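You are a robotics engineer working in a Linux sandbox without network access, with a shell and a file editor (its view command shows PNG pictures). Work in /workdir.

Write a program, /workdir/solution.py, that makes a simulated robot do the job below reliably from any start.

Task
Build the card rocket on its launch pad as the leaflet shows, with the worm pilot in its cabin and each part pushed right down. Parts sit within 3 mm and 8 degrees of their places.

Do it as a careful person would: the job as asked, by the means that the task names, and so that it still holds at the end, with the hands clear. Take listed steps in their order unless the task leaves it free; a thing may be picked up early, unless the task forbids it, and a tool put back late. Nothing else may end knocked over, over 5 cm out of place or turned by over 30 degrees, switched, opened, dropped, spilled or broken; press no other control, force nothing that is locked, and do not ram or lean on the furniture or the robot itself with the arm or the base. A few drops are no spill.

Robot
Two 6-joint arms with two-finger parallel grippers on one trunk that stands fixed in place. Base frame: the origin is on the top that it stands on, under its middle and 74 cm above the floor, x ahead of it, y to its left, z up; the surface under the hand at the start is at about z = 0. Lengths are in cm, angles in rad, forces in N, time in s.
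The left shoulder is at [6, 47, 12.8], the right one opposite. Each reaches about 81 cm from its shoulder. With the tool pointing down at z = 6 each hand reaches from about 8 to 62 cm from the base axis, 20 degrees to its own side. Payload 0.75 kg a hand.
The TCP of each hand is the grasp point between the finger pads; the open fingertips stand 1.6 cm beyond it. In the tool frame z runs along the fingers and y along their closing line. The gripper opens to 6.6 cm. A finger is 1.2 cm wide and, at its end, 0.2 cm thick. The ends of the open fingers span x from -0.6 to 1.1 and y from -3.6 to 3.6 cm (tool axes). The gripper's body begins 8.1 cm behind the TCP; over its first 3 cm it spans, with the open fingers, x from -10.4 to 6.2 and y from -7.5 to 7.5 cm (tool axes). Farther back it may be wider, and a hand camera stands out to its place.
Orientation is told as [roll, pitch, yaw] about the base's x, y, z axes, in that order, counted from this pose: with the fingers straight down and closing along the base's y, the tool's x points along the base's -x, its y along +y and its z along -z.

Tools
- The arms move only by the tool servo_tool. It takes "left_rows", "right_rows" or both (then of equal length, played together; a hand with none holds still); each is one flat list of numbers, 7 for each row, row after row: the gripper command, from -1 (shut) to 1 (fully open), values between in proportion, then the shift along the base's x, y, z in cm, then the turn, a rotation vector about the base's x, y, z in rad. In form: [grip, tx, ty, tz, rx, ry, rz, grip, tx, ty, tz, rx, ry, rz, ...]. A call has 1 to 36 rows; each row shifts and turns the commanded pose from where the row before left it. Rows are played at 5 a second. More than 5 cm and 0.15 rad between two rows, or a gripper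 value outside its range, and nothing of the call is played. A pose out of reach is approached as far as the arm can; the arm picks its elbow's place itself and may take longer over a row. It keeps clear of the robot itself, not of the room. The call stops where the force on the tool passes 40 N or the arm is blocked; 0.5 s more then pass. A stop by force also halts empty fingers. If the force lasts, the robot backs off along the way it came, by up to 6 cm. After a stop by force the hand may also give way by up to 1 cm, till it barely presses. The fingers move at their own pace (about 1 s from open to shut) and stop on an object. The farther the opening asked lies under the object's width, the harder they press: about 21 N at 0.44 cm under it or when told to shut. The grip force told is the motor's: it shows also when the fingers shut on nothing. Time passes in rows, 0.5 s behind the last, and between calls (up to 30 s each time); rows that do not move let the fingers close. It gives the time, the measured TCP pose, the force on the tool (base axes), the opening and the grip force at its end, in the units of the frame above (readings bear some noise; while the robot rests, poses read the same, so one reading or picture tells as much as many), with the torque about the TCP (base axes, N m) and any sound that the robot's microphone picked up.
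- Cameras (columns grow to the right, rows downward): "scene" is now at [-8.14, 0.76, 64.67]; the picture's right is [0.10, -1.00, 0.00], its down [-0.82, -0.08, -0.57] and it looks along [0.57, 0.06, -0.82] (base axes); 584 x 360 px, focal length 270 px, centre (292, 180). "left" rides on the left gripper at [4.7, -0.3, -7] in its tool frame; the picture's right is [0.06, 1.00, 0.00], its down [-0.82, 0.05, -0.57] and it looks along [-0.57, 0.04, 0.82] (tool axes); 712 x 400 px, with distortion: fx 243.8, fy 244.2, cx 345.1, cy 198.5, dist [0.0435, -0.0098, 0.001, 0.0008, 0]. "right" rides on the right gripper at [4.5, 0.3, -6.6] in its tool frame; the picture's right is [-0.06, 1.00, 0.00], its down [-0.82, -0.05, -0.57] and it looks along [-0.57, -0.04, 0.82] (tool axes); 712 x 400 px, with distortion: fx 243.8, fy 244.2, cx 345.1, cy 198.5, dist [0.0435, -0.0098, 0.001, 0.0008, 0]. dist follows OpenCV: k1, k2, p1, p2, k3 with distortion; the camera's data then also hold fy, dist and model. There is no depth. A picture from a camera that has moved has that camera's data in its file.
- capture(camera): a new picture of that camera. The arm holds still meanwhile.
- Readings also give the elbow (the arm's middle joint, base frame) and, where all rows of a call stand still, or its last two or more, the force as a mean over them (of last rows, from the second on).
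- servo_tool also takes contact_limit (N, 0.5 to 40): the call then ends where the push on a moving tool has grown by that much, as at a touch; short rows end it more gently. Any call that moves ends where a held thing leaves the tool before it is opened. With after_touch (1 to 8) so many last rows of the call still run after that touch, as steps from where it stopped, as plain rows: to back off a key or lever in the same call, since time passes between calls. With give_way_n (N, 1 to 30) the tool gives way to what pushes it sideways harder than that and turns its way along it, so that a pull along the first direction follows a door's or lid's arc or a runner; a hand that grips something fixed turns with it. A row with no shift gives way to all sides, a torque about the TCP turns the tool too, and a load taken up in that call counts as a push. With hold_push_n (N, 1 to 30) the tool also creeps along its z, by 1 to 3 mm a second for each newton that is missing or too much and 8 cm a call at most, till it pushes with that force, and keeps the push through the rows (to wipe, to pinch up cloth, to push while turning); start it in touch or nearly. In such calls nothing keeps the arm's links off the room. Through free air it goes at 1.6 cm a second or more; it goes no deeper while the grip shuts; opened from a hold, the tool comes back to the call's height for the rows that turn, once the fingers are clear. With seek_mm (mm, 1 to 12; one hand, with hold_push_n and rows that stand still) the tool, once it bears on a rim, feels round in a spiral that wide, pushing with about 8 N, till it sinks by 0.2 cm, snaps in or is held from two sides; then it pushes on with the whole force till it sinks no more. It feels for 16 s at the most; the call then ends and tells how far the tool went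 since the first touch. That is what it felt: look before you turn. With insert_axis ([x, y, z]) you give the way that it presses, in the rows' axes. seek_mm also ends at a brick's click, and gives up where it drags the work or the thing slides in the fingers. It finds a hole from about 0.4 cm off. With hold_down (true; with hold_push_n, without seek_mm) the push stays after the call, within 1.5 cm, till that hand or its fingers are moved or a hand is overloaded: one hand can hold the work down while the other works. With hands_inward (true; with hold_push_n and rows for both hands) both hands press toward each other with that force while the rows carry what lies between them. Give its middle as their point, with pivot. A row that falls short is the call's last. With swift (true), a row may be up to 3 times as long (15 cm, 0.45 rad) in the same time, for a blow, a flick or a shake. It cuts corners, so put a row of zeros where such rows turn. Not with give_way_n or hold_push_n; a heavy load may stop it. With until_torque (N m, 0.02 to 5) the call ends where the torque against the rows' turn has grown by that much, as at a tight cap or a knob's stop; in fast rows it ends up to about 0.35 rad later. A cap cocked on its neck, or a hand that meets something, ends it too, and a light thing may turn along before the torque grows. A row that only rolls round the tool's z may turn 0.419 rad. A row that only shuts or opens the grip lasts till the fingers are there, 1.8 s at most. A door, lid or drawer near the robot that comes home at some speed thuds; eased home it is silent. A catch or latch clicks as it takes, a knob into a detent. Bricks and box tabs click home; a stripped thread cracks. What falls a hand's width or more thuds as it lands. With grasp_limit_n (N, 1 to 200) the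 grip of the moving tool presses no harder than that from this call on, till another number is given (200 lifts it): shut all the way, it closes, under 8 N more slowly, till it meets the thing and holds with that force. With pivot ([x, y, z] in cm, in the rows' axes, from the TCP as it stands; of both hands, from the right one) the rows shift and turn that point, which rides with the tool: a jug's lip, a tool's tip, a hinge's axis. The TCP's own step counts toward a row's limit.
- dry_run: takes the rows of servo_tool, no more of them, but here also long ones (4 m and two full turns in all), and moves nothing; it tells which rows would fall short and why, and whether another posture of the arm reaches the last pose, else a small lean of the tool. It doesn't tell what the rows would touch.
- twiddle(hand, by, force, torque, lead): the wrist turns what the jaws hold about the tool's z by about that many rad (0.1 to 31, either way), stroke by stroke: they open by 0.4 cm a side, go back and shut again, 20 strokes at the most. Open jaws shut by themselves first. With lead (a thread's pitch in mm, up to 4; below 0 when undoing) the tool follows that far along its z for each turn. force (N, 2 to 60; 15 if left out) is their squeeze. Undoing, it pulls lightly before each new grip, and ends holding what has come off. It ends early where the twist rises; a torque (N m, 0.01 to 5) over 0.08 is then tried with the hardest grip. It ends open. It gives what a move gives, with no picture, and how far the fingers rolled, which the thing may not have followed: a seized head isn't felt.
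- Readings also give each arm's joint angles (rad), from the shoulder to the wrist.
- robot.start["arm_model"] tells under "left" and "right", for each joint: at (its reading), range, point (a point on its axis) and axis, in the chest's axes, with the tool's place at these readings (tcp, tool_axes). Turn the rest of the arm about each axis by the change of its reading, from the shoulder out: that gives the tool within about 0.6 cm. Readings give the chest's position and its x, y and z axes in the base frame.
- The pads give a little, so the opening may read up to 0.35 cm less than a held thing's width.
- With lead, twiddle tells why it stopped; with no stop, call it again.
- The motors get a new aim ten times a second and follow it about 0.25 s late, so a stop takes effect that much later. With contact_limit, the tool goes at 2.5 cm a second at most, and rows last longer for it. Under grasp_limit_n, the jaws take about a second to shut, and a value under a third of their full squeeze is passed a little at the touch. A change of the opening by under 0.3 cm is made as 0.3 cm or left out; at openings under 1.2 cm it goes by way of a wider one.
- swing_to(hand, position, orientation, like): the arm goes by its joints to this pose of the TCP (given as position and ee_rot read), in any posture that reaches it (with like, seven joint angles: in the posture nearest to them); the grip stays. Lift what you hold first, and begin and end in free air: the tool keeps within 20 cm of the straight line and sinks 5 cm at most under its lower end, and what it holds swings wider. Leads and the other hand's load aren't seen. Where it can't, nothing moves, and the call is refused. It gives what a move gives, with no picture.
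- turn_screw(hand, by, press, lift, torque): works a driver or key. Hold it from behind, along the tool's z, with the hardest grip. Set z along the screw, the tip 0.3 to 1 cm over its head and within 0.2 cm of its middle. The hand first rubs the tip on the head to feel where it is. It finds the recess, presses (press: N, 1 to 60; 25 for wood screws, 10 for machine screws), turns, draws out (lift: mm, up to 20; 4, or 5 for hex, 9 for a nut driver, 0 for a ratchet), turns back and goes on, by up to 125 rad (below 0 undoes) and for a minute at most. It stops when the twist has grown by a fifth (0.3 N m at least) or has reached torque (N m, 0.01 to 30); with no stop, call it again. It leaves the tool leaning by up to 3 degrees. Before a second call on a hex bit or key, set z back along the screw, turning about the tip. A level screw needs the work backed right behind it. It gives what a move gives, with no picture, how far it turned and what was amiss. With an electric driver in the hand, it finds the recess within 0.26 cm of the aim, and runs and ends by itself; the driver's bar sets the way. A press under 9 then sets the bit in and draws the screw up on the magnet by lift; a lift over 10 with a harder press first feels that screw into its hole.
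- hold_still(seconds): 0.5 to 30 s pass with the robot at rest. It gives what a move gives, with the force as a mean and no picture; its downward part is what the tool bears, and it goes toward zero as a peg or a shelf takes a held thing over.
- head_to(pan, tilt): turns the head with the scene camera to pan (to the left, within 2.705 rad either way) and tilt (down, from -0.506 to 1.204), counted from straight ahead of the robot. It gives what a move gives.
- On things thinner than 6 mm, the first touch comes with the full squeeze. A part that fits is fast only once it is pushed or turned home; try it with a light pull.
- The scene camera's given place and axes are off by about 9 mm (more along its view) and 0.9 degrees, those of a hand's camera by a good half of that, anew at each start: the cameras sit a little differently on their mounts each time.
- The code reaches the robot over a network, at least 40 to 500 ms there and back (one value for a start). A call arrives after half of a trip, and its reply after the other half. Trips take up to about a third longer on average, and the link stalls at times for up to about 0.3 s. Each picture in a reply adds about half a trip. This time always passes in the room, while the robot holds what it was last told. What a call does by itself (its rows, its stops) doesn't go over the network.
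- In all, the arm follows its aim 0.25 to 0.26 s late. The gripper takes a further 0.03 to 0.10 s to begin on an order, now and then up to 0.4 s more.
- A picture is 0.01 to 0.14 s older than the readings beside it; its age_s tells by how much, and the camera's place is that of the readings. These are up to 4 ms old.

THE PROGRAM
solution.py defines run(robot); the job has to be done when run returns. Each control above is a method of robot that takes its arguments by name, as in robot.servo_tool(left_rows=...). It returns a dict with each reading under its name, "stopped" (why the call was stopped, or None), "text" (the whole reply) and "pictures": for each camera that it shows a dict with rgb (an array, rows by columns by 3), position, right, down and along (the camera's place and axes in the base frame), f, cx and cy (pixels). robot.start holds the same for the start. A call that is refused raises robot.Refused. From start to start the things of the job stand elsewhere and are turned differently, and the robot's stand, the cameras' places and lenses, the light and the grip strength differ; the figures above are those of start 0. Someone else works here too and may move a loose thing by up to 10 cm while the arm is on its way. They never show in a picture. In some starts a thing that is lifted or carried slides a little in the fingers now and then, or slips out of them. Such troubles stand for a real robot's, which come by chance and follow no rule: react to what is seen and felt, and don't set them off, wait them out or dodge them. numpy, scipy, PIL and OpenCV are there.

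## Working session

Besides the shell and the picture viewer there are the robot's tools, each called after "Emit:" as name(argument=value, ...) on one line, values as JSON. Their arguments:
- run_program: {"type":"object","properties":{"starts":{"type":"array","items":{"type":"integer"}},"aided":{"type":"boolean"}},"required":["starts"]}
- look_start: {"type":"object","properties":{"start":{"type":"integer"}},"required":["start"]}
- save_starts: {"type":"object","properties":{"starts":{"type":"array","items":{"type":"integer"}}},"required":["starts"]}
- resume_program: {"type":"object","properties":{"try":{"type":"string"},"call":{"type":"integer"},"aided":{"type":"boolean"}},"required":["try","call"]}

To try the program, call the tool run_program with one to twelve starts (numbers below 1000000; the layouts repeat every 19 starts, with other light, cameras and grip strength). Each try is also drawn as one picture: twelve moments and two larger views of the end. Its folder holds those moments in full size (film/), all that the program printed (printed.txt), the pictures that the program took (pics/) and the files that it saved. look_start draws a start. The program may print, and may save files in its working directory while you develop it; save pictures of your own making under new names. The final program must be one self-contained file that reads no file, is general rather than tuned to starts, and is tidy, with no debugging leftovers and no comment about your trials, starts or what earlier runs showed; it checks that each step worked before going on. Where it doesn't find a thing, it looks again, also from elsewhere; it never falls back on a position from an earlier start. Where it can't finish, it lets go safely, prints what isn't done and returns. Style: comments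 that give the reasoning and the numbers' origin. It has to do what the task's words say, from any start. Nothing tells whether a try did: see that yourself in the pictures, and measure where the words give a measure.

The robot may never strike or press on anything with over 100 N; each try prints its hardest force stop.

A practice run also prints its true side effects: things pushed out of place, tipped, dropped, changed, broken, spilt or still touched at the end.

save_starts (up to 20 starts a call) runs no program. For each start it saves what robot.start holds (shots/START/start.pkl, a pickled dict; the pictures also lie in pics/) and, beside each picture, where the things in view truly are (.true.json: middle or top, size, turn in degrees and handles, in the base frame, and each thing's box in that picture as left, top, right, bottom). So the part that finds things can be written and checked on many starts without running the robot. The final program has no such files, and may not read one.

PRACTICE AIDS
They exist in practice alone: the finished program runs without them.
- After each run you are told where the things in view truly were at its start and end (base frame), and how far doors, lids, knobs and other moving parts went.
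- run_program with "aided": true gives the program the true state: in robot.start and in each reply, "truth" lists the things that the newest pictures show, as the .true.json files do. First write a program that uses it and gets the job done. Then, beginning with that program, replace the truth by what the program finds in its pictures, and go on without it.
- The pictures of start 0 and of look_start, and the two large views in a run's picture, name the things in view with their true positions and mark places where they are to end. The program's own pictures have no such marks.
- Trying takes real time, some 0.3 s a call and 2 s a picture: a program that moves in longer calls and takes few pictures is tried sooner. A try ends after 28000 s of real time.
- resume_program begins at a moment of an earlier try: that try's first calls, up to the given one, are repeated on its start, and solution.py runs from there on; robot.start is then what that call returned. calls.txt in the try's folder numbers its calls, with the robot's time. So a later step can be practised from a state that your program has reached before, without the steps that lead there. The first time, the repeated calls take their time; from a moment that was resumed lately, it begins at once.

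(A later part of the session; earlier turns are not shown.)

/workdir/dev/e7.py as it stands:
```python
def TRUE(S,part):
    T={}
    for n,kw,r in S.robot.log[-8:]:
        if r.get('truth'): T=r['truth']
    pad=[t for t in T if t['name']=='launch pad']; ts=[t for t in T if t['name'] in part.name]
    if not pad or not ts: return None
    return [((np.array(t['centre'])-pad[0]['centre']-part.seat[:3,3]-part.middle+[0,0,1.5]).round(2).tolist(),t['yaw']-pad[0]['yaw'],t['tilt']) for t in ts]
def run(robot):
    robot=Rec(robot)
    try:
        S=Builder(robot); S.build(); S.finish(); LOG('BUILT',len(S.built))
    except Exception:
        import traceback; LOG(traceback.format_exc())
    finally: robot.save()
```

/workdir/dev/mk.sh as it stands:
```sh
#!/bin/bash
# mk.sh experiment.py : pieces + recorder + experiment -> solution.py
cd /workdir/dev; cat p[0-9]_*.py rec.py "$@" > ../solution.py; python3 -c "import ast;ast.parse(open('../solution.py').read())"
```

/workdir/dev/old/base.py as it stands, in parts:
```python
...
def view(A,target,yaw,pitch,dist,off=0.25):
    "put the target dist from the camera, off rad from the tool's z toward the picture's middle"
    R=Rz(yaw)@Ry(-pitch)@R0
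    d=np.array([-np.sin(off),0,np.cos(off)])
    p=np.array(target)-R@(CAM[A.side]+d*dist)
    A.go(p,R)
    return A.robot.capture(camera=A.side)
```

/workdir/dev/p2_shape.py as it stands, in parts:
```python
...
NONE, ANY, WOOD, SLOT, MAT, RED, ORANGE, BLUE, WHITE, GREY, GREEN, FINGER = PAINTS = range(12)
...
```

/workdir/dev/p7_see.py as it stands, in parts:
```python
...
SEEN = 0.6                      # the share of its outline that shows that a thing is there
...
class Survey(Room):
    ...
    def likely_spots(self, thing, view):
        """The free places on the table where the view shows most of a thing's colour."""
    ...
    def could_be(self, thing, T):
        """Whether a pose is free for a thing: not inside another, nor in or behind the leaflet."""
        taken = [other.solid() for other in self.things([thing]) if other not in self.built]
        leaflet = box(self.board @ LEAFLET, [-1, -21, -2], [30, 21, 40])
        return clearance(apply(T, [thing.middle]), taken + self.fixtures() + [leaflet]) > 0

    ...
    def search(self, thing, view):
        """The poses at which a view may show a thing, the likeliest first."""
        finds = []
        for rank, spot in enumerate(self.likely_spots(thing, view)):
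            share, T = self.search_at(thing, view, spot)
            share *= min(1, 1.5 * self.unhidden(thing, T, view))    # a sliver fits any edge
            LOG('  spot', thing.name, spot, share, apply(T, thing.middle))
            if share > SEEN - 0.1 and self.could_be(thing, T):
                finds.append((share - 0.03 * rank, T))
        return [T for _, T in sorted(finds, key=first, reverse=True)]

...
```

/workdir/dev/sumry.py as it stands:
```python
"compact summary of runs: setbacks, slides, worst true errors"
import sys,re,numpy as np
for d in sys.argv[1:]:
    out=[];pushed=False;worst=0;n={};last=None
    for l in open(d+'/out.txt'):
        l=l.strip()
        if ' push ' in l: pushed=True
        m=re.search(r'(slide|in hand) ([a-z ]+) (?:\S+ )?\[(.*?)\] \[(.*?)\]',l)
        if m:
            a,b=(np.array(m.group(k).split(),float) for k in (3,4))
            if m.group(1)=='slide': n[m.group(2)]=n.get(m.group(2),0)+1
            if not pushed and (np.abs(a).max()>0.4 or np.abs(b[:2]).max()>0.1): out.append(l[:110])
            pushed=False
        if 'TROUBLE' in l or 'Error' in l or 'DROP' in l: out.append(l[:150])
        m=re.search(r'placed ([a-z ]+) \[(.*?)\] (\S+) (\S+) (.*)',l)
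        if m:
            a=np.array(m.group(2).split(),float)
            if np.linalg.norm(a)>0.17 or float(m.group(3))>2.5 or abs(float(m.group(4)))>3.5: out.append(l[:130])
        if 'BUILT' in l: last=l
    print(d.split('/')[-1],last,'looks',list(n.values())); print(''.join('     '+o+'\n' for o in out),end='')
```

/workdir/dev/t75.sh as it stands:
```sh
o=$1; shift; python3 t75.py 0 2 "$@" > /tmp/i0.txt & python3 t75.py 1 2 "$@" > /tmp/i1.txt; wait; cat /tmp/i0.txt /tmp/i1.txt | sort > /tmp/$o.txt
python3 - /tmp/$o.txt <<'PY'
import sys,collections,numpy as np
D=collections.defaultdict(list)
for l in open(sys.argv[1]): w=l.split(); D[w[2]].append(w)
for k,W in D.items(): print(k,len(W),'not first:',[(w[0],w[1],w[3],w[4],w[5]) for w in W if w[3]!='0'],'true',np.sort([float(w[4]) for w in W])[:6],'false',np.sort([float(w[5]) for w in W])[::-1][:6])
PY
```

View /workdir/v/a.png

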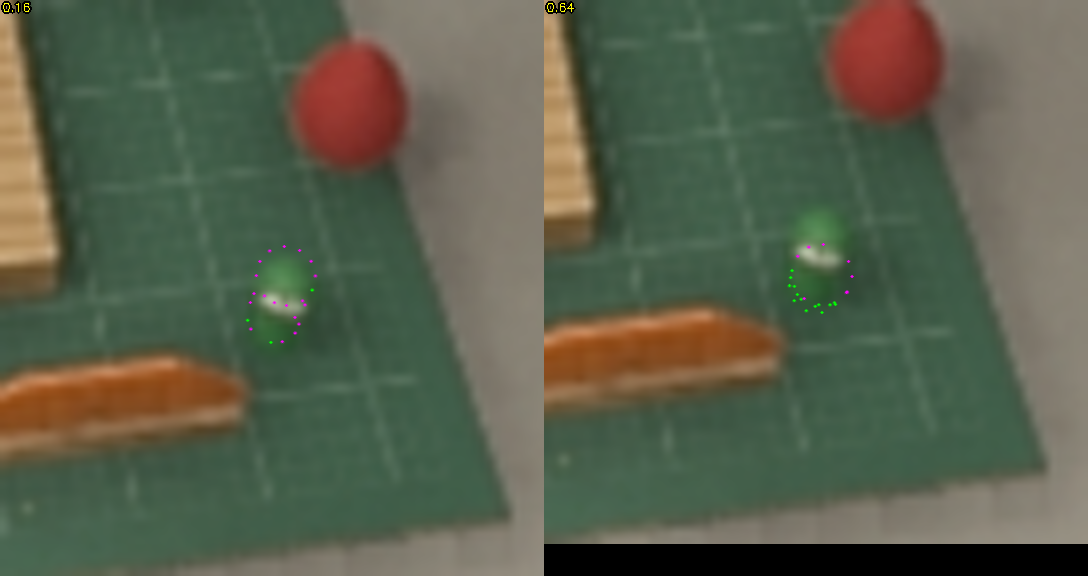

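```bash
cd /workdir/dev; cat p3_parts.py | sed -n 1,176p; cat p8_plan.py
```

```text
# ---------------------------------------------------------------- the kit
# All sizes were measured on close pictures of the parts. Each thing's origin is the middle of
# its underside, with z up as it stands in the rocket.

MAT_TOP, PAD_HEIGHT = 0.9, 3.0
MAT_HALF = np.array([26.5, 23.0])       # the board's x points from the card racks to the leaflet
RACKS = [pose(at=[-21.0, y, 0]) for y in (8.0, -8.0)]
LEAFLET = pose(turn(math.radians(27) * Y), [6.3, 0, MAT_TOP])   # an A3 sheet, leaning back


class Thing:
    """The pad or a part, with its pose as last seen (None while that is not known)."""

    def __init__(self, name, paint, faces, period, marks=(), eyes=()):
        self.name, self.paint = name, paint
        self.period = period            # it looks the same after this turn (0: after any)
        self.plain, self.shape = Shape(faces), Shape(faces + list(eyes), marks)
        self.marked, self.faced = bool(marks or eyes), bool(eyes)
        low, high = self.plain.points.min(0), self.plain.points.max(0)
        self.middle, self.half = (low + high) / 2, (high - low) / 2
        self.round = paint != WOOD and abs(self.half[0] - self.half[1]) < 0.1
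        self.lying = math.radians(108 if paint == RED else 90)  # the cone lies with its tip down
        self.pose = None

    def solid(self, T=None):
        return (self.pose if T is None else T) @ pose(at=self.middle), self.half, self.round

    @property
    def centre(self):
        return apply(self.pose, self.middle)

    def attitudes(self, base_yaw):
        """The ways in which it can rest."""
        def round_z(tilt, count, span=2 * math.pi):
            return [turn((base_yaw + span * k / count) * Z) @ turn(tilt * X) for k in range(count)]
        if self.paint == WOOD:
            return round_z(0, 9, self.period)
        if not self.round:
            return round_z(0, 12, math.pi) + round_z(math.pi / 2, 24)
        # Upright, leaning over the mat's edge, lying, upside down.
        return (round_z(0, 1) + round_z(0.3, 6) + round_z(self.lying, 18)
                + round_z(math.pi, int(self.paint in (BLUE, GREY))))


class Part(Thing):
    """A part of the rocket. Heights are above its underside unless they say otherwise.

    seat: its underside above the pad's top when it is right down
    yaw: its turn on the pad
    touch: how far above its seat it first meets the rocket
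    pinch, width: where the fingertips take it, and how thick it is there
    """

    def __init__(self, *args, seat, yaw, touch, pinch, width, **details):
        super().__init__(*args, **details)
        self.seat = pose(turn(yaw * Z), [0, 0, PAD_HEIGHT + seat])
        self.touch, self.pinch, self.width = touch, pinch, width
        self.views = []                 # the close pictures that its pose came from
        self.rack = None                # where it was first taken from
        self.tried = []                 # the arms and tool poses with which it has been taken
        self.hollow = self.paint in (BLUE, WHITE)

    def nearest(self, place, T):
        """A place, turned about its z as near to a pose as it can be and still look the same."""
        spun = heading((inverse(place) @ T)[:, 0])
        return place @ pose(turn((spun - (wrap(spun, self.period) if self.period else 0)) * Z))


def make_pad():
    h, s, w, c = 7.5, 5.87, 0.175, 0.335        # half its side; slot: end, wall, chamfer
    top, low = PAD_HEIGHT, PAD_HEIGHT - 0.16
    quarter = [([(c, c, top), (s, c, top), (h, h, top), (c, s, top)], WOOD),
               ([(s, c, top), (s, -c, top), (h, -h, top), (h, h, top)], WOOD),
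               ([(h, -h, 0), (h, h, 0), (h, h, top), (h, -h, top)], WOOD),
               ([(0, 0, 0), (h, h, 0), (h, -h, 0)], WOOD),
               ([(w, w, low), (s, w, low), (s, c, top), (c, c, top)], WOOD),
               ([(c, -c, top), (s, -c, top), (s, -w, low), (w, -w, low)], WOOD),
               ([(s, -c, top), (s, c, top), (s, w, low), (s, -w, low)], SLOT),
               ([(0, 0, low), (w, -w, low), (s, -w, low), (s, w, low), (w, w, low)], SLOT)]
    faces = [face for k in range(4) for face in carried(quarter, pose(turn(k * math.pi / 2 * Z)))]
    return Thing("launch pad", WOOD, faces, math.pi / 2)


def card_faces(paint, notch_up):
    rim = [(5.6, 0), (5.8, 0.2), (5.8, 1.8), (4.4, 3.5), (2.8, 4.8)]
    n = 0.17                                    # half the notch's width
    if notch_up:
        half, low, high = [(n, 0)] + rim + [(0.37, 4.8), (n, 4.5), (n, 2.4)], 0, 2.4
    else:
        half, low, high = [(0.37, 0)] + rim + [(n, 4.8), (n, 2.4), (n, 0.3)], 2.4, 4.8
    web = [(-n, low), (n, low), (n, high), (-n, high)]
    return plate([half, [(-x, z) for x, z in half[::-1]], web], 0.3, paint)


def make_parts():
    """The parts in the leaflet's order."""
    R, r, plug = 2.4, 2.09, 2.06                # the tubes outside and inside; the spigots
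    tube = lathe([(R, 0), (R, 4.6), (R, 5.4), (R, 7.2), (r, 7.2), (r, 0), (R, 0)],
                 [BLUE, WHITE, BLUE, BLUE, BLUE, BLUE])
    slit = on_tube([(-0.37, 0), (-0.17, 0.3), (-0.17, 3), (0.17, 3), (0.17, 0.3), (0.37, 0)], R)
    deck = lathe([(0, 0), (plug - 0.2, 0), (plug, 0.3), (plug, 1.4), (2.6, 1.4), (2.6, 2.4),
                  (plug, 2.4), (plug, 3.2), (plug - 0.2, 3.5), (1.15, 3.5), (1.08, 2.4), (0, 2.4)],
                 [GREY] * 9 + [SLOT] * 2)
    worm = lathe([(0, 0), (0.87, 0), (1.03, 0.17), (1.03, 1.3), (0.84, 1.5), (1.0, 2.08),
                  (1.03, 2.33), (0.98, 2.63), (0.7, 2.95)] + arc(1.13, 3.85, -0.7, math.pi / 2, 9),
                 GREEN, 24)
    eye = lathe([(0, 1.0), (0.326, 1.095), (0.13, 1.16), (0, 1.16)], [WHITE, WHITE, SLOT], 12)
    eyes = [face for aside in (-0.38, 0.38)
            for face in carried(eye, pose(turn(aside * Z) @ turn(1.27 * Y), 3.85 * Z))]
    cabin = lathe([(R, 0), (R, 6.4), (r, 6.4), (r, 0), (R, 0)], WHITE)
    side = [(0, 4.7), (0.55, 4.7), (0.85, 4.4), (0.85, 2.0), (0.55, 1.7), (0, 1.7)]
    window = on_tube(side + [(-y, z) for y, z in side[-2::-1]], R)
    cone = lathe([(0, 0), (plug - 0.2, 0), (plug, 0.3), (plug, 1.2), (R, 1.2), (R, 2.4),
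                  (2.08, 3.4), (1.62, 4.5), (0.92, 5.5), (0.33, 6.35), (0, 6.6)], RED)
    quarter = math.pi / 2
    return [
        Part("red fin card", RED, card_faces(RED, True), math.pi,
             seat=-0.9, yaw=0, touch=0.9, pinch=3.5, width=0.3),
        Part("orange fin card", ORANGE, card_faces(ORANGE, False), math.pi,
             seat=-0.9, yaw=quarter, touch=4.8, pinch=3.5, width=0.3),
        Part("slit tube", BLUE, tube, quarter, marks=quartered(slit, BLUE, ANY),
             seat=0.9, yaw=0, touch=3.0, pinch=5.2, width=4.8),
        Part("cabin deck", GREY, deck, 0,
             seat=6.7, yaw=0, touch=1.4, pinch=1.85, width=5.2),
        Part("worm pilot", GREEN, worm, 2 * math.pi, eyes=eyes,
             seat=9.1, yaw=quarter, touch=1.1, pinch=2.5, width=2.0),
        Part("cabin tube", WHITE, cabin, quarter, marks=quartered(window, WHITE, ANY),
             seat=9.1, yaw=0, touch=1.1, pinch=5.4, width=4.8),
        Part("nose cone", RED, cone, 0,
             seat=14.3, yaw=0, touch=1.2, pinch=1.9, width=4.8)]


MAT_SHAPE = Shape(block(np.r_[-MAT_HALF, 0], np.r_[MAT_HALF, MAT_TOP], MAT))
# The racks are placed too roughly to count on their colour behind an edge.
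FITTINGS = Shape(
    [face for T in RACKS
     for face in carried(block([-0.85, -5.5, MAT_TOP], [0.85, 5.5, 2.3], ANY), T)]
    + carried(block([1, -21, 0], [1.3, 21, 29.7], WHITE), LEAFLET))

# One finger in tool axes, as it stands when shut: its tapering end, and all of it with its root.
FINGER_END = [(-3.0, -1.88, 1.63, 0.45, 2.25), (1.58, -0.24, 0.75, 0.0, 0.14)]
WHOLE_FINGER = [(-8.0, -2.8, 2.6, 0.2, 3.6), (-4.5, -2.4, 2.4, 0.2, 3.2)] + FINGER_END
FINGER_ENDS, FINGERS = ([Shape(faces), Shape(mirrored(faces))]
                        for faces in (loft(FINGER_END, FINGER), loft(WHOLE_FINGER, FINGER)))
# The rest of the hand as boxes: the rail, the housing beside it, the camera and the wrist.
HAND_BOXES = [([-3, -7.5, -12], [3, 7.5, -8.1]), ([-10.4, -2.4, -14], [-3, 2.4, -8.1]),
              ([3, -1.6, -10], [6.2, 1.6, -6.2]), ([-3.2, -3.2, -23], [3.2, 3.2, -12])]
HAND = Shape([face for box in HAND_BOXES for face in block(*box, FINGER)])

# How much it tells against an outline if a body's own colour goes on outside it.
OWN_COLOUR = np.zeros(len(PAINTS))
OWN_COLOUR[[WOOD, SLOT, MAT, RED, ORANGE, BLUE, GREEN]] = 0.85
OWN_COLOUR[[WHITE, GREY, FINGER]] = 0.3


def paint_likeness(rgb):
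    """How well each pixel suits each paint (0 to 1), by colour ratios, which shade leaves alone."""
    def over(value, none, full):
        return np.clip((value - none) / (full - none), 0, 1)
    r, g, b = np.log(np.moveaxis(rgb, -1, 0) + 6)
    warm, yellow = r - g, g - b
    tint = np.hypot(warm, yellow)
    like = np.ones((len(PAINTS),) + r.shape, np.float32)
    like[WOOD] = over(warm, 0.02, 0.1) * over(warm, 0.5, 0.4) * over(yellow, 0.08, 0.18)
    like[SLOT] = over(g, 4.9, 4.3)
    like[MAT] = over(-warm, 0.1, 0.25) * over(yellow, 0.55, 0.4) * over(yellow, -0.1, 0.0)
    like[RED] = over(warm, 0.4, 0.65) * over(yellow, 0.45, 0.25)
    like[ORANGE] = over(warm, 0.25, 0.42) * over(yellow, 0.35, 0.6)
    like[BLUE] = over(b - r, 0.25, 0.55) * over(yellow, 0.05, -0.1)
    like[WHITE] = over(tint, 0.3, 0.18) * over(g, 3.9, 4.3)
    like[GREY] = over(tint, 0.35, 0.2) * over(warm - yellow, -0.25, 0.1)    # a purplish grey
    like[GREEN] = over(-warm, 0.12, 0.35) * over(yellow, 0.3, 0.5)
    like[FINGER] = over(g, 4.7, 4.3) * over(tint, 0.35, 0.2)
    return like


# ---------------------------------------------------------------- choosing grasps

BACK_OFF = 6.0          # along the fingers: their tips are then clear of the tallest part
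MOST_EFFORT = 1.8       # at both ends of a way together: two leans of about 50 degrees


def opening_for(part):
    return min(part.width + 2.2, FULL_OPENING)


def effort(arm, T):
    """How awkward poses are; the best points down, a little outward, on a bent arm."""
    x, y, z, at = np.moveaxis(T[..., :3, :], -1, 0)
    stretch = np.linalg.norm(at + T[..., :3, :3] @ arm.wrist - arm.shoulder, axis=-1)
    out = unit((at - arm.shoulder) * [1, 1, 0])
    cost = (((z - unit(0.2 * out - Z)) ** 2).sum(-1) + 0.06 * (1 + (x * out).sum(-1)) ** 2
            + 2 * y[..., 2] ** 2 + np.maximum(stretch - 54, 0) ** 2 / 100)
    possible = (z[..., 2] < -0.5) & (np.abs(y[..., 2]) < 0.4) & (16 < stretch) & (stretch < 58.5)
    return np.where(possible, cost, np.inf)


class Planner(Survey):
    """Chooses the arm and the grasp with which a part goes from where it is to a place."""

    def grasps(self, part, start):
        """Poses of the tool in a part's frame: across it, and pitched about the closing line."""
        if part.round:
            # One of them closes level, however the part is tilted.
            yaws, offsets = heading(start[2, :3]) + np.arange(24) * math.pi / 12, [0]
        else:
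            # The second card is held beside its middle, for the fingers to pass the first.
            yaws, offsets = [0, math.pi], [-2.0, 2.0] if self.built else [0]
        pitched = [tool_pose([0, 0, 0], 0, pitch) @ pose(at=-PINCH)
                   for pitch in np.arange(-31, 32) * 0.1]
        return np.concatenate([pose(turn(yaw * Z), offset * X + part.pinch * Z) @ pitched
                               for yaw in yaws for offset in offsets])

    def seats(self, part):
        """The poses in which a part is right down in its place."""
        return spins(self.pad.pose @ part.seat, part.period or math.pi / 6)

    def rise(self, part, place):
        """How far a part must be lifted from a place to be clear of all that is there."""
        if not self.on_rocket(place):
            return 3.0
        tops = [built.seat[2, 3] + 2 * built.half[2] for built in self.built]
        return max([PAD_HEIGHT] + tops) - part.seat[2, 3] + 2.0

    def tightness(self, arm, part, place, grasp):
        """How little room the open hand has at a place, backed off from it and lifted from it."""
        T, points, joints, room = place @ grasp, hand_points(opening_for(part)), None, np.inf
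        rocket = self.built if self.on_rocket(place) else []
        other = self.other(arm)
        solids = self.obstacles([part] + rocket) + other.solids(other.parked)
        for U in (T, T @ pose(at=-BACK_OFF * Z), shifted(T, self.rise(part, place) * Z)):
            joints = arm.posture(U, joints)
            if joints is None:
                return np.inf
            # Brushing the table does no harm, and the hand sees its height well.
            room = min(room, arm.room(joints, points, solids),
                       clearance(apply(U, points), self.ground()) + 0.5)
        # At the rocket the hand knows its place best, so it may come closer.
        points = apply(T, np.concatenate([points, hand_points(part.width)]))
        room = min(room, 3 * clearance(points, [built.solid() for built in rocket]))
        return max(2 - room, 0) ** 2 / 4 if room > 0.5 else np.inf

    def options(self, arm, part, places, start):
        """The effort, grasp and index of the place for each way that an arm may manage."""
        if start is None:
            grasps, costs = inverse(arm.load[1])[None], np.zeros(1)
        else:
            grasps = self.grasps(part, start)
            costs = effort(arm, start @ grasps)
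        usable = costs < np.inf
        if part.faced and self.on_rocket(places[0]):
            # Only with its face to the hand's camera can the pilot's turn be measured well.
            usable &= grasps[:, 0, 0] > (0.7 if start is None else 0.85)
        grasps = grasps[usable]
        costs = costs[usable, None] + effort(arm, np.array(places) @ grasps[:, None])
        for grasp, row in zip(grasps, costs):
            # A way that has been tried in vain gives way to others.
            worn = start is not None and sum(
                used is arm and length(gap(T, start @ grasp)[3:]) < 0.3 for used, T in part.tried)
            for k in np.flatnonzero(row < MOST_EFFORT):
                yield row[k] + 0.2 * worn, grasp, k

    def plan(self, part, places, start=None, onward=None, known=None):
        """The cost, arm, grasp and place of the best way to one of some places, or None.

        `onward` tells what it costs to go on from each place; `known` keeps the tightness of the
        tool's poses from one plan to the next.
        """
        holder = self.holder(part) if start is None else None
        start = part.pose if start is None and not holder else start
        onward, known = onward or [0] * len(places), {} if known is None else known
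        options = [(cost + onward[k], arm, grasp, places[k])
                   for arm in ([holder] if holder else self.arms)
                   for cost, grasp, k in self.options(arm, part, places, start)]
        best = (np.inf,)
        for cost, arm, grasp, place in sorted(options, key=first):
            if cost >= best[0]:
                break
            ends = {(arm, np.rint(50 * end @ grasp).astype(int).tobytes()): end
                    for end in ([place] if holder else [start, place])}
            for key in sorted(ends, key=lambda key: key not in known):
                if key not in known and cost < best[0]:
                    known[key] = self.tightness(arm, part, ends[key], grasp)
                cost += known.get(key, 0)
            best = min(best, (cost, arm, grasp, place), key=first)
        return best if best[1:] else None

    def rests(self, part, now, tilt):
        """Poses with a tilt, in all directions, at the free spots on the mat and before it."""
        spots = apply(self.board, [(x, y, 0) for x in (-31, -21, -15, -9, -3)
                                   for y in range(-18, 19, 6)])
        solids = self.obstacles([part])
        # The diameter that is level now stays so, as the fingers close along it.
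        R = turn(-max(tilt, 1e-4) * Y) @ turn(-heading(now[2, :3]) * Z)
        return [self.stood(part, T[:3, :3] @ R, spot + Z, spot) for spot in spots
                if clearance([spot + 2 * Z], solids) > length(part.half) + 1.5
                for T in spins(pose(), math.pi / 6)]

    def detour(self, part):
        """The best plan to put a part aside so that it can be taken anew, or None."""
        if not part.round:
            return self.plan(part, spins(part.rack, math.pi))
        holder = self.holder(part)
        now = holder.tool @ holder.load[1] if holder else part.pose
        # Two leans of the hand make up a right angle. The lying cone is then still 18 degrees
        # from upright, and rights itself; it would topple at 38.
        standing = self.rests(part, now, (part.lying - math.pi / 2) * (tilt_of(now) > 1))
        # What lies the wrong way round cannot be stood up in one go; it is first laid down anew.
        lying = self.rests(part, now, part.lying)
        goals, onward, known = self.seats(part), None, {}
        for places in filter(None, (standing, lying)):
            onward = [(self.plan(part, goals, T, onward, known) or [np.inf])[0] for T in places]
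            plan, goals = self.plan(part, places, None, onward, known), places
            if plan:
                return plan
        return self.plan(part, standing + lying) if holder and standing else None
```

```bash
cd /workdir/dev; python3 - <<'E'
s=open('p7_see.py').read()
s=s.replace('''        finds = []
        for rank, spot in enumerate(self.likely_spots(thing, view)):
''','''        # Nothing else has the pilot's green, but its edges hardly show on the mat.
        finds, needed = [], 0.2 if thing.paint == GREEN else 0.5
        for rank, spot in enumerate(self.likely_spots(thing, view)):
''').replace("if share > SEEN - 0.1 and self.could_be(thing, T):","if share > needed and self.could_be(thing, T):")
open('p7_see.py','w').write(s)
E
./mk.sh e7.py; timeout 300 bash t75.sh s5 worm
```

```text
worm_pilot 74 not first: [] true [0.3  0.4  0.61 0.62 0.64 0.64] false [0. 0. 0. 0. 0. 0.]
```

Emit:
run_program(starts=[1901,1903,1904,1906,1908,1910,1913,1915,1916,1918], aided=true)

```text
start 1901: the program ran to its end; ended at 731 s after 468 calls; force stops 0; side effects: none; picture: runs/029_start1901/film.png
truly, at the start (base frame, cm): launch pad middle [31.9, -4.8, 2.4], turned 143.0 degrees; fin card middle [15.9, 0.9, 3.6], turned -80.0 degrees; fin card middle [18.7, -14.9, 3.6], turned -80.0 degrees; slit tube middle [22.5, 15.1, 4.5], turned 71.0 degrees; cabin deck middle [41.9, -19.3, 2.7], turned -80.0 degrees; worm pilot middle [24.8, -25.0, 3.4], turned 7.0 degrees; cabin tube middle [32.0, 16.7, 4.1], turned 160.0 degrees; nose cone middle [15.7, -22.9, 4.2], turned -3.0 degrees; rocket leaflet middle [53.6, -0.5, 14.2], turned -80.0 degrees; rocket project board middle [38.0, -3.3, 1.2], turned -80.0 degrees
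truly, at the end (base frame, cm): launch pad middle [31.8, -4.7, 2.4], turned 143.0 degrees; fin card middle [31.8, -4.7, 5.4], turned -37.0 degrees; fin card middle [31.8, -4.7, 5.4], turned -127.0 degrees; slit tube middle [31.8, -4.7, 8.4], turned 53.0 degrees; cabin deck middle [31.8, -4.7, 12.3], turned -69.0 degrees; worm pilot middle [31.8, -4.6, 15.5], turned -36.0 degrees; cabin tube middle [31.8, -4.7, 16.2], turned 143.0 degrees; nose cone middle [31.8, -4.6, 21.5], turned -10.0 degrees; blue tape gun middle [26.3, 62.7, 2.9], turned 5.0 degrees; rocket project board middle [38.0, -3.3, 1.2], turned -80.0 degrees; rocket leaflet middle [53.6, -0.5, 14.2], turned -80.0 degrees
The rocket is built.

start 1903: the program ran to its end; ended at 666 s after 508 calls; force stops 0; side effects: none; picture: runs/029_start1903/film.png
truly, at the start (base frame, cm): launch pad middle [29.8, -9.0, 2.4], turned -93.0 degrees; fin card middle [16.7, -0.4, 3.6], turned -93.0 degrees; fin card middle [16.0, -16.4, 3.6], turned -93.0 degrees; slit tube middle [33.9, 20.6, 2.4], turned 176.0 degrees; cabin deck middle [32.8, -29.5, 2.7], turned -179.0 degrees; worm pilot middle [18.9, -28.2, 3.4], turned -41.0 degrees; cabin tube middle [34.9, 5.9, 4.1], turned -115.0 degrees; nose cone middle [25.4, -31.3, 4.2], turned 33.0 degrees; rocket project board middle [37.3, -9.3, 1.2], turned -93.0 degrees; rocket leaflet middle [53.2, -10.1, 14.2], turned -93.0 degrees
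truly, at the end (base frame, cm): launch pad middle [30.0, -9.1, 2.4], turned -93.0 degrees; fin card middle [30.0, -9.1, 5.4], turned -93.0 degrees; fin card middle [30.0, -9.1, 5.4], turned 177.0 degrees; slit tube middle [30.0, -9.1, 8.4], turned -2.0 degrees; cabin deck middle [30.0, -9.1, 12.3], turned -149.0 degrees; worm pilot middle [30.1, -9.1, 15.5], turned -90.0 degrees; cabin tube middle [30.1, -9.1, 16.2], turned -93.0 degrees; nose cone middle [30.1, -9.1, 21.5], turned 67.0 degrees; rocket project board middle [37.3, -9.3, 1.2], turned -93.0 degrees; rocket leaflet middle [53.2, -10.1, 14.2], turned -93.0 degrees; blue tape gun middle [26.4, 62.7, 2.9], turned 5.0 degrees
The rocket is built.

start 1904: the program ran to its end; ended at 754 s after 513 calls; force stops 0; side effects: none; picture: runs/029_start1904/film.png
truly, at the start (base frame, cm): launch pad middle [34.1, -7.7, 2.4], turned -91.0 degrees; fin card middle [20.8, 0.6, 3.6], turned -91.0 degrees; fin card middle [20.5, -15.3, 3.6], turned -91.0 degrees; slit tube middle [9.5, 7.5, 2.4], turned -2.0 degrees; cabin deck middle [37.9, -26.0, 2.7], turned 176.0 degrees; worm pilot middle [22.9, -28.7, 3.4], turned 7.0 degrees; cabin tube middle [35.6, 10.1, 4.1], turned 126.0 degrees; nose cone middle [24.6, -23.1, 4.2], turned 5.0 degrees; rocket project board middle [41.6, -7.8, 1.2], turned -91.0 degrees; rocket leaflet middle [57.5, -8.2, 14.2], turned -91.0 degrees
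truly, at the end (base frame, cm): launch pad middle [34.2, -7.7, 2.4], turned -91.0 degrees; fin card middle [34.2, -7.7, 5.4], turned -91.0 degrees; fin card middle [34.2, -7.7, 5.4], turned 179.0 degrees; slit tube middle [34.2, -7.7, 8.4], turned 89.0 degrees; cabin deck middle [34.2, -7.7, 12.3], turned -154.0 degrees; worm pilot middle [34.2, -7.7, 15.5], turned -90.0 degrees; cabin tube middle [34.2, -7.7, 16.2], turned 90.0 degrees; nose cone middle [34.2, -7.6, 21.5], turned -30.0 degrees; rocket project board middle [41.6, -7.8, 1.2], turned -91.0 degrees; blue tape gun middle [26.4, 62.7, 2.9], turned 5.0 degrees; rocket leaflet middle [57.5, -8.2, 14.2], turned -91.0 degrees
The rocket is built.

start 1906: the program ran to its end; ended at 631 s after 467 calls; force stops 0; side effects: none; picture: runs/029_start1906/film.png
truly, at the start (base frame, cm): launch pad middle [28.7, -2.5, 2.4], turned -90.0 degrees; fin card middle [15.2, 5.5, 3.6], turned -90.0 degrees; fin card middle [15.2, -10.5, 3.6], turned -90.0 degrees; slit tube middle [22.4, 23.1, 4.0], turned 140.0 degrees; cabin deck middle [36.5, -25.3, 2.7], turned 59.0 degrees; worm pilot middle [22.6, -21.3, 3.4], turned -95.0 degrees; cabin tube middle [37.3, 25.5, 3.2], turned 142.0 degrees; nose cone middle [29.0, -17.2, 4.2], turned -84.0 degrees; rocket leaflet middle [52.1, -2.5, 14.2], turned -90.0 degrees; rocket project board middle [36.2, -2.5, 1.2], turned -90.0 degrees
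truly, at the end (base frame, cm): launch pad middle [28.8, -2.6, 2.4], turned -90.0 degrees; fin card middle [28.8, -2.5, 5.4], turned -90.0 degrees; fin card middle [28.8, -2.5, 5.4], turned -180.0 degrees; slit tube middle [28.8, -2.5, 8.4], turned -180.0 degrees; cabin deck middle [28.8, -2.5, 12.3], turned 61.0 degrees; worm pilot middle [28.8, -2.5, 15.5], turned -88.0 degrees; cabin tube middle [28.8, -2.4, 16.2], turned 90.0 degrees; nose cone middle [28.9, -2.4, 21.5], turned -92.0 degrees; rocket project board middle [36.2, -2.5, 1.2], turned -90.0 degrees; rocket leaflet middle [52.1, -2.5, 14.2], turned -90.0 degrees; blue tape gun middle [21.3, 67.7, 2.9], turned 5.0 degrees
The rocket is built.

start 1908: the program ran to its end; ended at 519 s after 340 calls; force stops 0; side effects: none; picture: runs/029_start1908/film.png
truly, at the start (base frame, cm): launch pad middle [26.0, -1.2, 2.4], turned -92.0 degrees; fin card middle [12.8, 7.3, 3.6], turned -92.0 degrees; fin card middle [12.3, -8.7, 3.6], turned -92.0 degrees; slit tube middle [31.8, 13.6, 4.5], turned 74.0 degrees; cabin deck middle [34.0, -19.8, 2.7], turned 102.0 degrees; worm pilot middle [16.7, -26.4, 1.1], turned -11.0 degrees; cabin tube middle [26.5, 24.0, 3.7], turned 51.0 degrees; nose cone middle [17.2, -16.6, 4.2], turned -153.0 degrees; rocket leaflet middle [49.4, -2.0, 14.2], turned -92.0 degrees; rocket project board middle [33.5, -1.4, 1.2], turned -92.0 degrees
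truly, at the end (base frame, cm): launch pad middle [26.1, -1.3, 2.4], turned -92.0 degrees; fin card middle [26.1, -1.3, 5.4], turned -92.0 degrees; fin card middle [26.1, -1.3, 5.4], turned 178.0 degrees; slit tube middle [26.1, -1.3, 8.4], turned 88.0 degrees; cabin deck middle [26.1, -1.3, 12.3], turned 132.0 degrees; worm pilot middle [2.0, -18.8, 2.5], turned 58.0 degrees; cabin tube middle [26.5, 24.0, 3.7], turned 51.0 degrees; nose cone middle [17.2, -16.6, 4.2], turned -153.0 degrees; blue tape gun middle [21.4, 67.7, 2.9], turned 5.0 degrees; rocket project board middle [33.5, -1.4, 1.2], turned -92.0 degrees; rocket leaflet middle [49.4, -2.0, 14.2], turned -92.0 degrees
Setback: no free way for the right arm.
Setback: no free way for the right arm.
Setback: no free way for the right arm.
Setback: no free way for the right arm.
Setback: no free way for the right arm.
Setback: no free way for the right arm.
Setback: no free way for the right arm.
Not in place: worm pilot, cabin tube, nose cone.

start 1910: the program ran to its end; ended at 723 s after 446 calls; force stops 0; side effects: none; picture: runs/029_start1910/film.png
truly, at the start (base frame, cm): launch pad middle [28.7, -2.5, 2.4], turned -90.0 degrees; fin card middle [15.2, 5.5, 3.6], turned -90.0 degrees; fin card middle [15.2, -10.5, 3.6], turned -90.0 degrees; slit tube middle [27.9, 18.5, 4.5], turned 114.0 degrees; cabin deck middle [37.3, -21.9, 2.7], turned 165.0 degrees; worm pilot middle [19.6, -26.7, 2.5], turned 102.0 degrees; cabin tube middle [19.4, 16.7, 4.1], turned -58.0 degrees; nose cone middle [2.7, -16.4, 2.0], turned 72.0 degrees; rocket project board middle [36.2, -2.5, 1.2], turned -90.0 degrees; rocket leaflet middle [52.1, -2.5, 14.2], turned -90.0 degrees
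truly, at the end (base frame, cm): launch pad middle [28.7, -2.5, 2.4], turned -90.0 degrees; fin card middle [28.7, -2.5, 5.4], turned -90.0 degrees; fin card middle [28.7, -2.5, 5.4], turned 180.0 degrees; slit tube middle [28.8, -2.5, 8.4], turned 90.0 degrees; cabin deck middle [28.8, -2.5, 12.3], turned -164.0 degrees; worm pilot middle [28.7, -2.6, 15.5], turned -91.0 degrees; cabin tube middle [28.8, -2.5, 16.2], turned -92.0 degrees; nose cone middle [28.8, -2.6, 21.5], turned 27.0 degrees; rocket project board middle [36.2, -2.5, 1.2], turned -90.0 degrees; rocket leaflet middle [52.1, -2.5, 14.2], turned -90.0 degrees; blue tape gun middle [21.3, 67.7, 2.9], turned 5.0 degrees
The rocket is built.

start 1913: the program ran to its end; ended at 702 s after 458 calls; force stops 0; side effects: none; picture: runs/029_start1913/film.png
truly, at the start (base frame, cm): launch pad middle [31.0, -7.3, 2.4], turned -93.0 degrees; fin card middle [17.9, 1.4, 3.6], turned -93.0 degrees; fin card middle [17.1, -14.6, 3.6], turned -93.0 degrees; slit tube middle [22.5, 12.2, 4.5], turned 99.0 degrees; cabin deck middle [39.6, -26.3, 2.7], turned -3.0 degrees; worm pilot middle [25.3, -32.6, 1.1], turned 164.0 degrees; cabin tube middle [39.3, 17.7, 3.6], turned -18.0 degrees; nose cone middle [29.6, -24.2, 4.2], turned -93.0 degrees; rocket leaflet middle [54.3, -8.5, 14.2], turned -93.0 degrees; rocket project board middle [38.5, -7.7, 1.2], turned -93.0 degrees
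truly, at the end (base frame, cm): launch pad middle [30.9, -7.4, 2.4], turned -93.0 degrees; fin card middle [30.9, -7.5, 5.4], turned -93.0 degrees; fin card middle [30.9, -7.4, 5.4], turned 177.0 degrees; slit tube middle [30.9, -7.4, 8.4], turned 87.0 degrees; cabin deck middle [31.0, -7.4, 12.3], turned 27.0 degrees; worm pilot middle [31.0, -7.4, 15.5], turned -92.0 degrees; cabin tube middle [31.0, -7.4, 16.2], turned -94.0 degrees; nose cone middle [30.9, -7.5, 21.5], turned -87.0 degrees; rocket project board middle [38.5, -7.7, 1.2], turned -93.0 degrees; blue tape gun middle [26.3, 62.7, 2.9], turned 5.0 degrees; rocket leaflet middle [54.3, -8.5, 14.2], turned -93.0 degrees
The rocket is built.

start 1915: the program ran to its end; ended at 632 s after 428 calls; force stops 0; side effects: none; picture: runs/029_start1915/film.png
truly, at the start (base frame, cm): launch pad middle [33.0, -8.6, 2.4], turned -93.0 degrees; fin card middle [19.9, 0.0, 3.6], turned -93.0 degrees; fin card middle [19.2, -16.0, 3.6], turned -93.0 degrees; slit tube middle [19.0, 18.5, 3.6], turned -49.0 degrees; cabin deck middle [13.8, -20.2, 2.7], turned -165.0 degrees; worm pilot middle [29.3, -29.1, 3.4], turned -116.0 degrees; cabin tube middle [40.8, 19.8, 3.2], turned 136.0 degrees; nose cone middle [21.3, -30.4, 4.2], turned 74.0 degrees; rocket project board middle [40.5, -9.0, 1.2], turned -93.0 degrees; rocket leaflet middle [56.3, -9.7, 14.2], turned -93.0 degrees
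truly, at the end (base frame, cm): launch pad middle [33.0, -8.6, 2.4], turned -93.0 degrees; fin card middle [33.0, -8.6, 5.4], turned -93.0 degrees; fin card middle [33.0, -8.6, 5.4], turned 177.0 degrees; slit tube middle [33.0, -8.6, 8.4], turned -2.0 degrees; cabin deck middle [33.0, -8.6, 12.3], turned -165.0 degrees; worm pilot middle [33.0, -8.6, 15.5], turned -92.0 degrees; cabin tube middle [33.0, -8.6, 16.2], turned 88.0 degrees; nose cone middle [32.9, -8.6, 21.5], turned 74.0 degrees; rocket project board middle [40.5, -9.0, 1.2], turned -93.0 degrees; blue tape gun middle [26.3, 62.7, 2.9], turned 5.0 degrees; rocket leaflet middle [56.3, -9.7, 14.2], turned -93.0 degrees
The rocket is built.

start 1916: the program ran to its end; ended at 688 s after 461 calls; force stops 0; side effects: none; picture: runs/029_start1916/film.png
truly, at the start (base frame, cm): launch pad middle [27.7, -6.2, 2.4], turned 138.0 degrees; fin card middle [13.8, 2.5, 3.6], turned -88.0 degrees; fin card middle [14.4, -13.5, 3.6], turned -88.0 degrees; slit tube middle [30.9, 12.1, 4.5], turned 167.0 degrees; cabin deck middle [36.0, -26.3, 2.7], turned -125.0 degrees; worm pilot middle [18.4, -24.5, 3.4], turned 172.0 degrees; cabin tube middle [27.4, 24.1, 3.2], turned -50.0 degrees; nose cone middle [27.4, -24.6, 4.2], turned 4.0 degrees; rocket leaflet middle [50.9, -4.2, 14.2], turned -88.0 degrees; rocket project board middle [35.1, -4.8, 1.2], turned -88.0 degrees
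truly, at the end (base frame, cm): launch pad middle [27.5, -6.2, 2.4], turned 137.0 degrees; fin card middle [27.5, -6.2, 5.4], turned -43.0 degrees; fin card middle [27.5, -6.3, 5.4], turned -133.0 degrees; slit tube middle [27.5, -6.3, 8.4], turned 137.0 degrees; cabin deck middle [27.5, -6.3, 12.3], turned -80.0 degrees; worm pilot middle [27.5, -6.3, 15.5], turned -41.0 degrees; cabin tube middle [27.5, -6.3, 16.2], turned -44.0 degrees; nose cone middle [27.5, -6.4, 21.5], turned 20.0 degrees; rocket project board middle [35.0, -4.8, 1.2], turned -88.0 degrees; rocket leaflet middle [50.9, -4.2, 14.2], turned -88.0 degrees; blue tape gun middle [21.4, 67.7, 2.9], turned 5.0 degrees
The rocket is built.

start 1918: the program ran to its end; ended at 696 s after 435 calls; force stops 0; side effects: none; picture: runs/029_start1918/film.png
truly, at the start (base frame, cm): launch pad middle [33.7, -2.5, 2.4], turned -90.0 degrees; fin card middle [20.2, 5.5, 3.6], turned -90.0 degrees; fin card middle [20.2, -10.5, 3.6], turned -90.0 degrees; slit tube middle [33.0, 25.1, 3.6], turned 13.0 degrees; cabin deck middle [30.6, -26.7, 2.3], turned 173.0 degrees; worm pilot middle [25.7, -19.5, 3.4], turned -90.0 degrees; cabin tube middle [27.5, 13.5, 4.1], turned 54.0 degrees; nose cone middle [21.5, -32.4, 2.0], turned -119.0 degrees; rocket project board middle [41.2, -2.5, 1.2], turned -90.0 degrees; rocket leaflet middle [57.1, -2.5, 14.2], turned -90.0 degrees
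truly, at the end (base frame, cm): launch pad middle [33.7, -2.4, 2.4], turned -91.0 degrees; fin card middle [33.7, -2.4, 5.4], turned -91.0 degrees; slit tube middle [33.7, -2.4, 8.4], turned -1.0 degrees; cabin deck middle [33.6, -2.4, 12.3], turned -68.0 degrees; worm pilot middle [33.7, -2.3, 15.5], turned -91.0 degrees; cabin tube middle [33.6, -2.3, 16.2], turned 88.0 degrees; nose cone middle [33.6, -2.3, 21.5], turned -75.0 degrees; rocket project board middle [41.2, -2.5, 1.2], turned -90.0 degrees; blue tape gun middle [26.4, 67.7, 2.9], turned 5.0 degrees; rocket leaflet middle [57.1, -2.5, 14.2], turned -90.0 degrees
The rocket is built.
```

```bash
cd /workdir; grep -v "push\|measure\|sight\|there" runs/029_start1908/out.txt | tail -50 | cut -c1-220; python3 dev/sumry.py runs/029_* | cut -c1-200 | tail -50
```

```text
[176] settled [-0.03   0.052  0.407] [-0.007 -0.004  0.005]
[178] slide slit tube [-0.006  0.003  0.009] [-0.004 -0.002 -0.001]
[178] off [-0.025  0.046 -3.423] [-0.009 -0.001  0.004]
[195] slide slit tube [-0.005  0.    -0.022] [ 0.004  0.011 -0.003]
[195] off [-0.007 -0.017 -0.011] [-0.005 -0.004  0.003]
[199] placed slit tube [ 0.028 -0.004 -0.009] 0.141 -0.622 [([0.0, -0.1, 0.0], 180.0, 0)]
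[205] inspect cabin deck 0.89 [ 33.999 -19.697   2.552] 0.342
[207] inspect cabin deck 0.868 [ 34.01  -19.689   2.57 ] 0.385
[207] plan cabin deck right 0.473 put [ 0.052  0.192 -0.98 ] [-0.259 -0.945 -0.199] at [26.088 -1.27  10.6  ]
[210] hover 0.889 [ 0.019  0.007 -0.035 -0.003 -0.002 -0.   ]
[215] settled [ 0.052 -0.052  0.027] [ 0.001 -0.001 -0.009]
[216] took [0.047 0.04  0.186] 5.06
[218] in hand cabin deck 0.701 [-0.008 -0.004  0.051] [-0.006  0.003  0.001] 5.06
[220] in hand cabin deck 0.772 [ 0.001  0.002 -0.004] [-0.    -0.007  0.   ] 5.06
[224] slide cabin deck [-0.002 -0.001 -0.015] [-0.003 -0.001  0.001]
[224] off [-0.06  -0.407 -2.999] [-0.003 -0.012  0.001]
[230] settled [0.    0.051 0.04 ] [-0.004  0.008  0.008]
[232] slide cabin deck [ 0.     0.    -0.001] [ 0.001  0.002 -0.   ]
[232] off [-0.014  0.065 -2.174] [-0.001  0.009  0.002]
[248] slide cabin deck [-0.001 -0.002 -0.05 ] [ 0.005  0.01  -0.001]
[248] off [-0.096  0.071  0.013] [-0.007  0.005  0.001]
[252] placed cabin deck [-0.028 -0.042 -0.013] 0.496 0.0 [([0.0, 0.0, -0.05], 224.0, 0)]
[258] inspect worm pilot 0.824 [ 16.906 -26.292   0.978] 88.492
[261] inspect worm pilot 0.839 [ 16.608 -26.187   0.838] 88.277
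[261] spin worm pilot 7.051 [-2, -3, -4, -3, -7, -7, -8, -10, -11, -12, -13, -13, -14, -14, -13, -13, -1, -1, -2, -8, -7, 6, 5, 4, -2, -1, -1, -1, 0, 0, 0, 0, 0, 0, 0, 0, 0, 0, 0, 0, 1, -2]
[261] aside worm pilot right 1.735 put [ 0.035  0.061 -0.997] [-0.499 -0.864 -0.071] at [ 31.09  -17.131   2.02 ] [-0.5   -0.866  0.   ]
[264] hover 0.909 [ 0.114  0.029  0.033 -0.001 -0.175  0.   ]
[269] settled [ 0.055  0.047 -0.027] [-0.004  0.005 -0.006]
[270] took [0.1   0.09  0.128] 1.98
[272] in hand worm pilot 0.782 [ 0.104  0.004 -0.353] [ 0.012  0.062 -0.001] 1.98
[274] in hand worm pilot 0.745 [-0.07   0.014  0.121] [-0.005 -0.02   0.004] 1.98
[282] settled [ 0.048 -0.011 -0.002] [-0.019  0.022 -0.001]
[293] inspect worm pilot 0.809 [ 29.425 -19.471   2.128] 86.427
[295] inspect worm pilot 0.755 [ 29.646 -19.485   1.974] 87.78
[295] spin worm pilot 12.907 [-2, -3, -3, -6, -7, -9, -9, -11, -12, -14, -15, -15, -16, -15, -15, -12, 4, -1, -8, -8, -3, 11, 7, 0, -1, 1, 0, 0, 0, 0, 0, 0, 0, 0, 0, 0, 0, 0, 0, 0, -2, -2]
[295] aside worm pilot right 1.228 put [ 0.322  0.558 -0.765] [0.382 0.662 0.644] at [  1.861 -18.345   0.   ] [0. 0. 1.]
[298] hover 0.726 [-0.105 -0.068 -0.05  -0.044 -0.042 -0.013]
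[304] settled [-0.076 -0.025  0.002] [-0.004  0.01  -0.005]
[305] took [-0.063  0.101  0.09 ] 2.12
[307] in hand worm pilot 0.597 [-0.04   0.008  0.404] [-0.037  0.059  0.048] 2.12
[309] in hand worm pilot 0.8 [ 0.047  0.024 -0.1  ] [-0.039  0.011  0.02 ] 2.12
[316] settled [-0.026  0.005 -0.082] [-0.022 -0.018  0.008]
[321] TROUBLE no free way for the right arm
[328] TROUBLE no free way for the right arm
[333] TROUBLE no free way for the right arm
[335] TROUBLE no free way for the right arm
[337] TROUBLE no free way for the right arm
[339] TROUBLE no free way for the right arm
[341] TROUBLE no free way for the right arm
[341] BUILT 4
029_start1901 [469] BUILT 7 looks [4, 2, 3, 3, 3, 3, 3]
     [57] slide red fin card [ 0.009 -0.031  0.816] [ 0.01   0.004 -0.   ]
     [226] in hand cabin deck 0.768 [0.195 0.001 0.532] [-0.001  0.02   0.   ] 5.05
     [337] in hand cabin tube 0.794 [0.117 0.007 0.57 ] [-0.033  0.066 -0.05 ] 4.54
029_start1903 [509] BUILT 7 looks [3, 5, 3, 3, 3, 3, 3]
029_start1904 [514] BUILT 7 looks [3, 3, 3, 3, 3, 3, 3]
029_start1906 [468] BUILT 7 looks [3, 4, 3, 3, 3, 3, 3]
     [367] placed cabin tube [0.009 0.032 0.373] 0.843 -0.17 [([0.0, 0.1, 0.4], 180.0, 1)]
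029_start1908 [341] BUILT 4 looks [3, 3, 3, 3]
     [102] slide orange fin card [0.074 0.009 0.423] [ 0.007 -0.072  0.006]
     [321] TROUBLE no free way for the right arm
     [328] TROUBLE no free way for the right arm
     [333] TROUBLE no free way for the right arm
     [335] TROUBLE no free way for the right arm
     [337] TROUBLE no free way for the right arm
     [339] TROUBLE no free way for the right arm
     [341] TROUBLE no free way for the right arm
029_start1910 [447] BUILT 7 looks [3, 3, 3, 3, 3, 4, 3]
029_start1913 [459] BUILT 7 looks [3, 3, 3, 3, 3, 3, 3]
     [286] in hand worm pilot 0.616 [-0.295 -0.009  0.155] [-0.059 -0.202 -0.068] 2.03
029_start1915 [429] BUILT 7 looks [3, 3, 3, 3, 3, 3, 3]
     [224] in hand cabin deck 0.711 [0.093 0.004 0.486] [-0.007  0.006  0.001] 5.05
029_start1916 [462] BUILT 7 looks [3, 3, 6, 3, 3, 3, 3]
029_start1918 [436] BUILT 7 looks [3, 3, 3, 3, 3, 3, 3]
```

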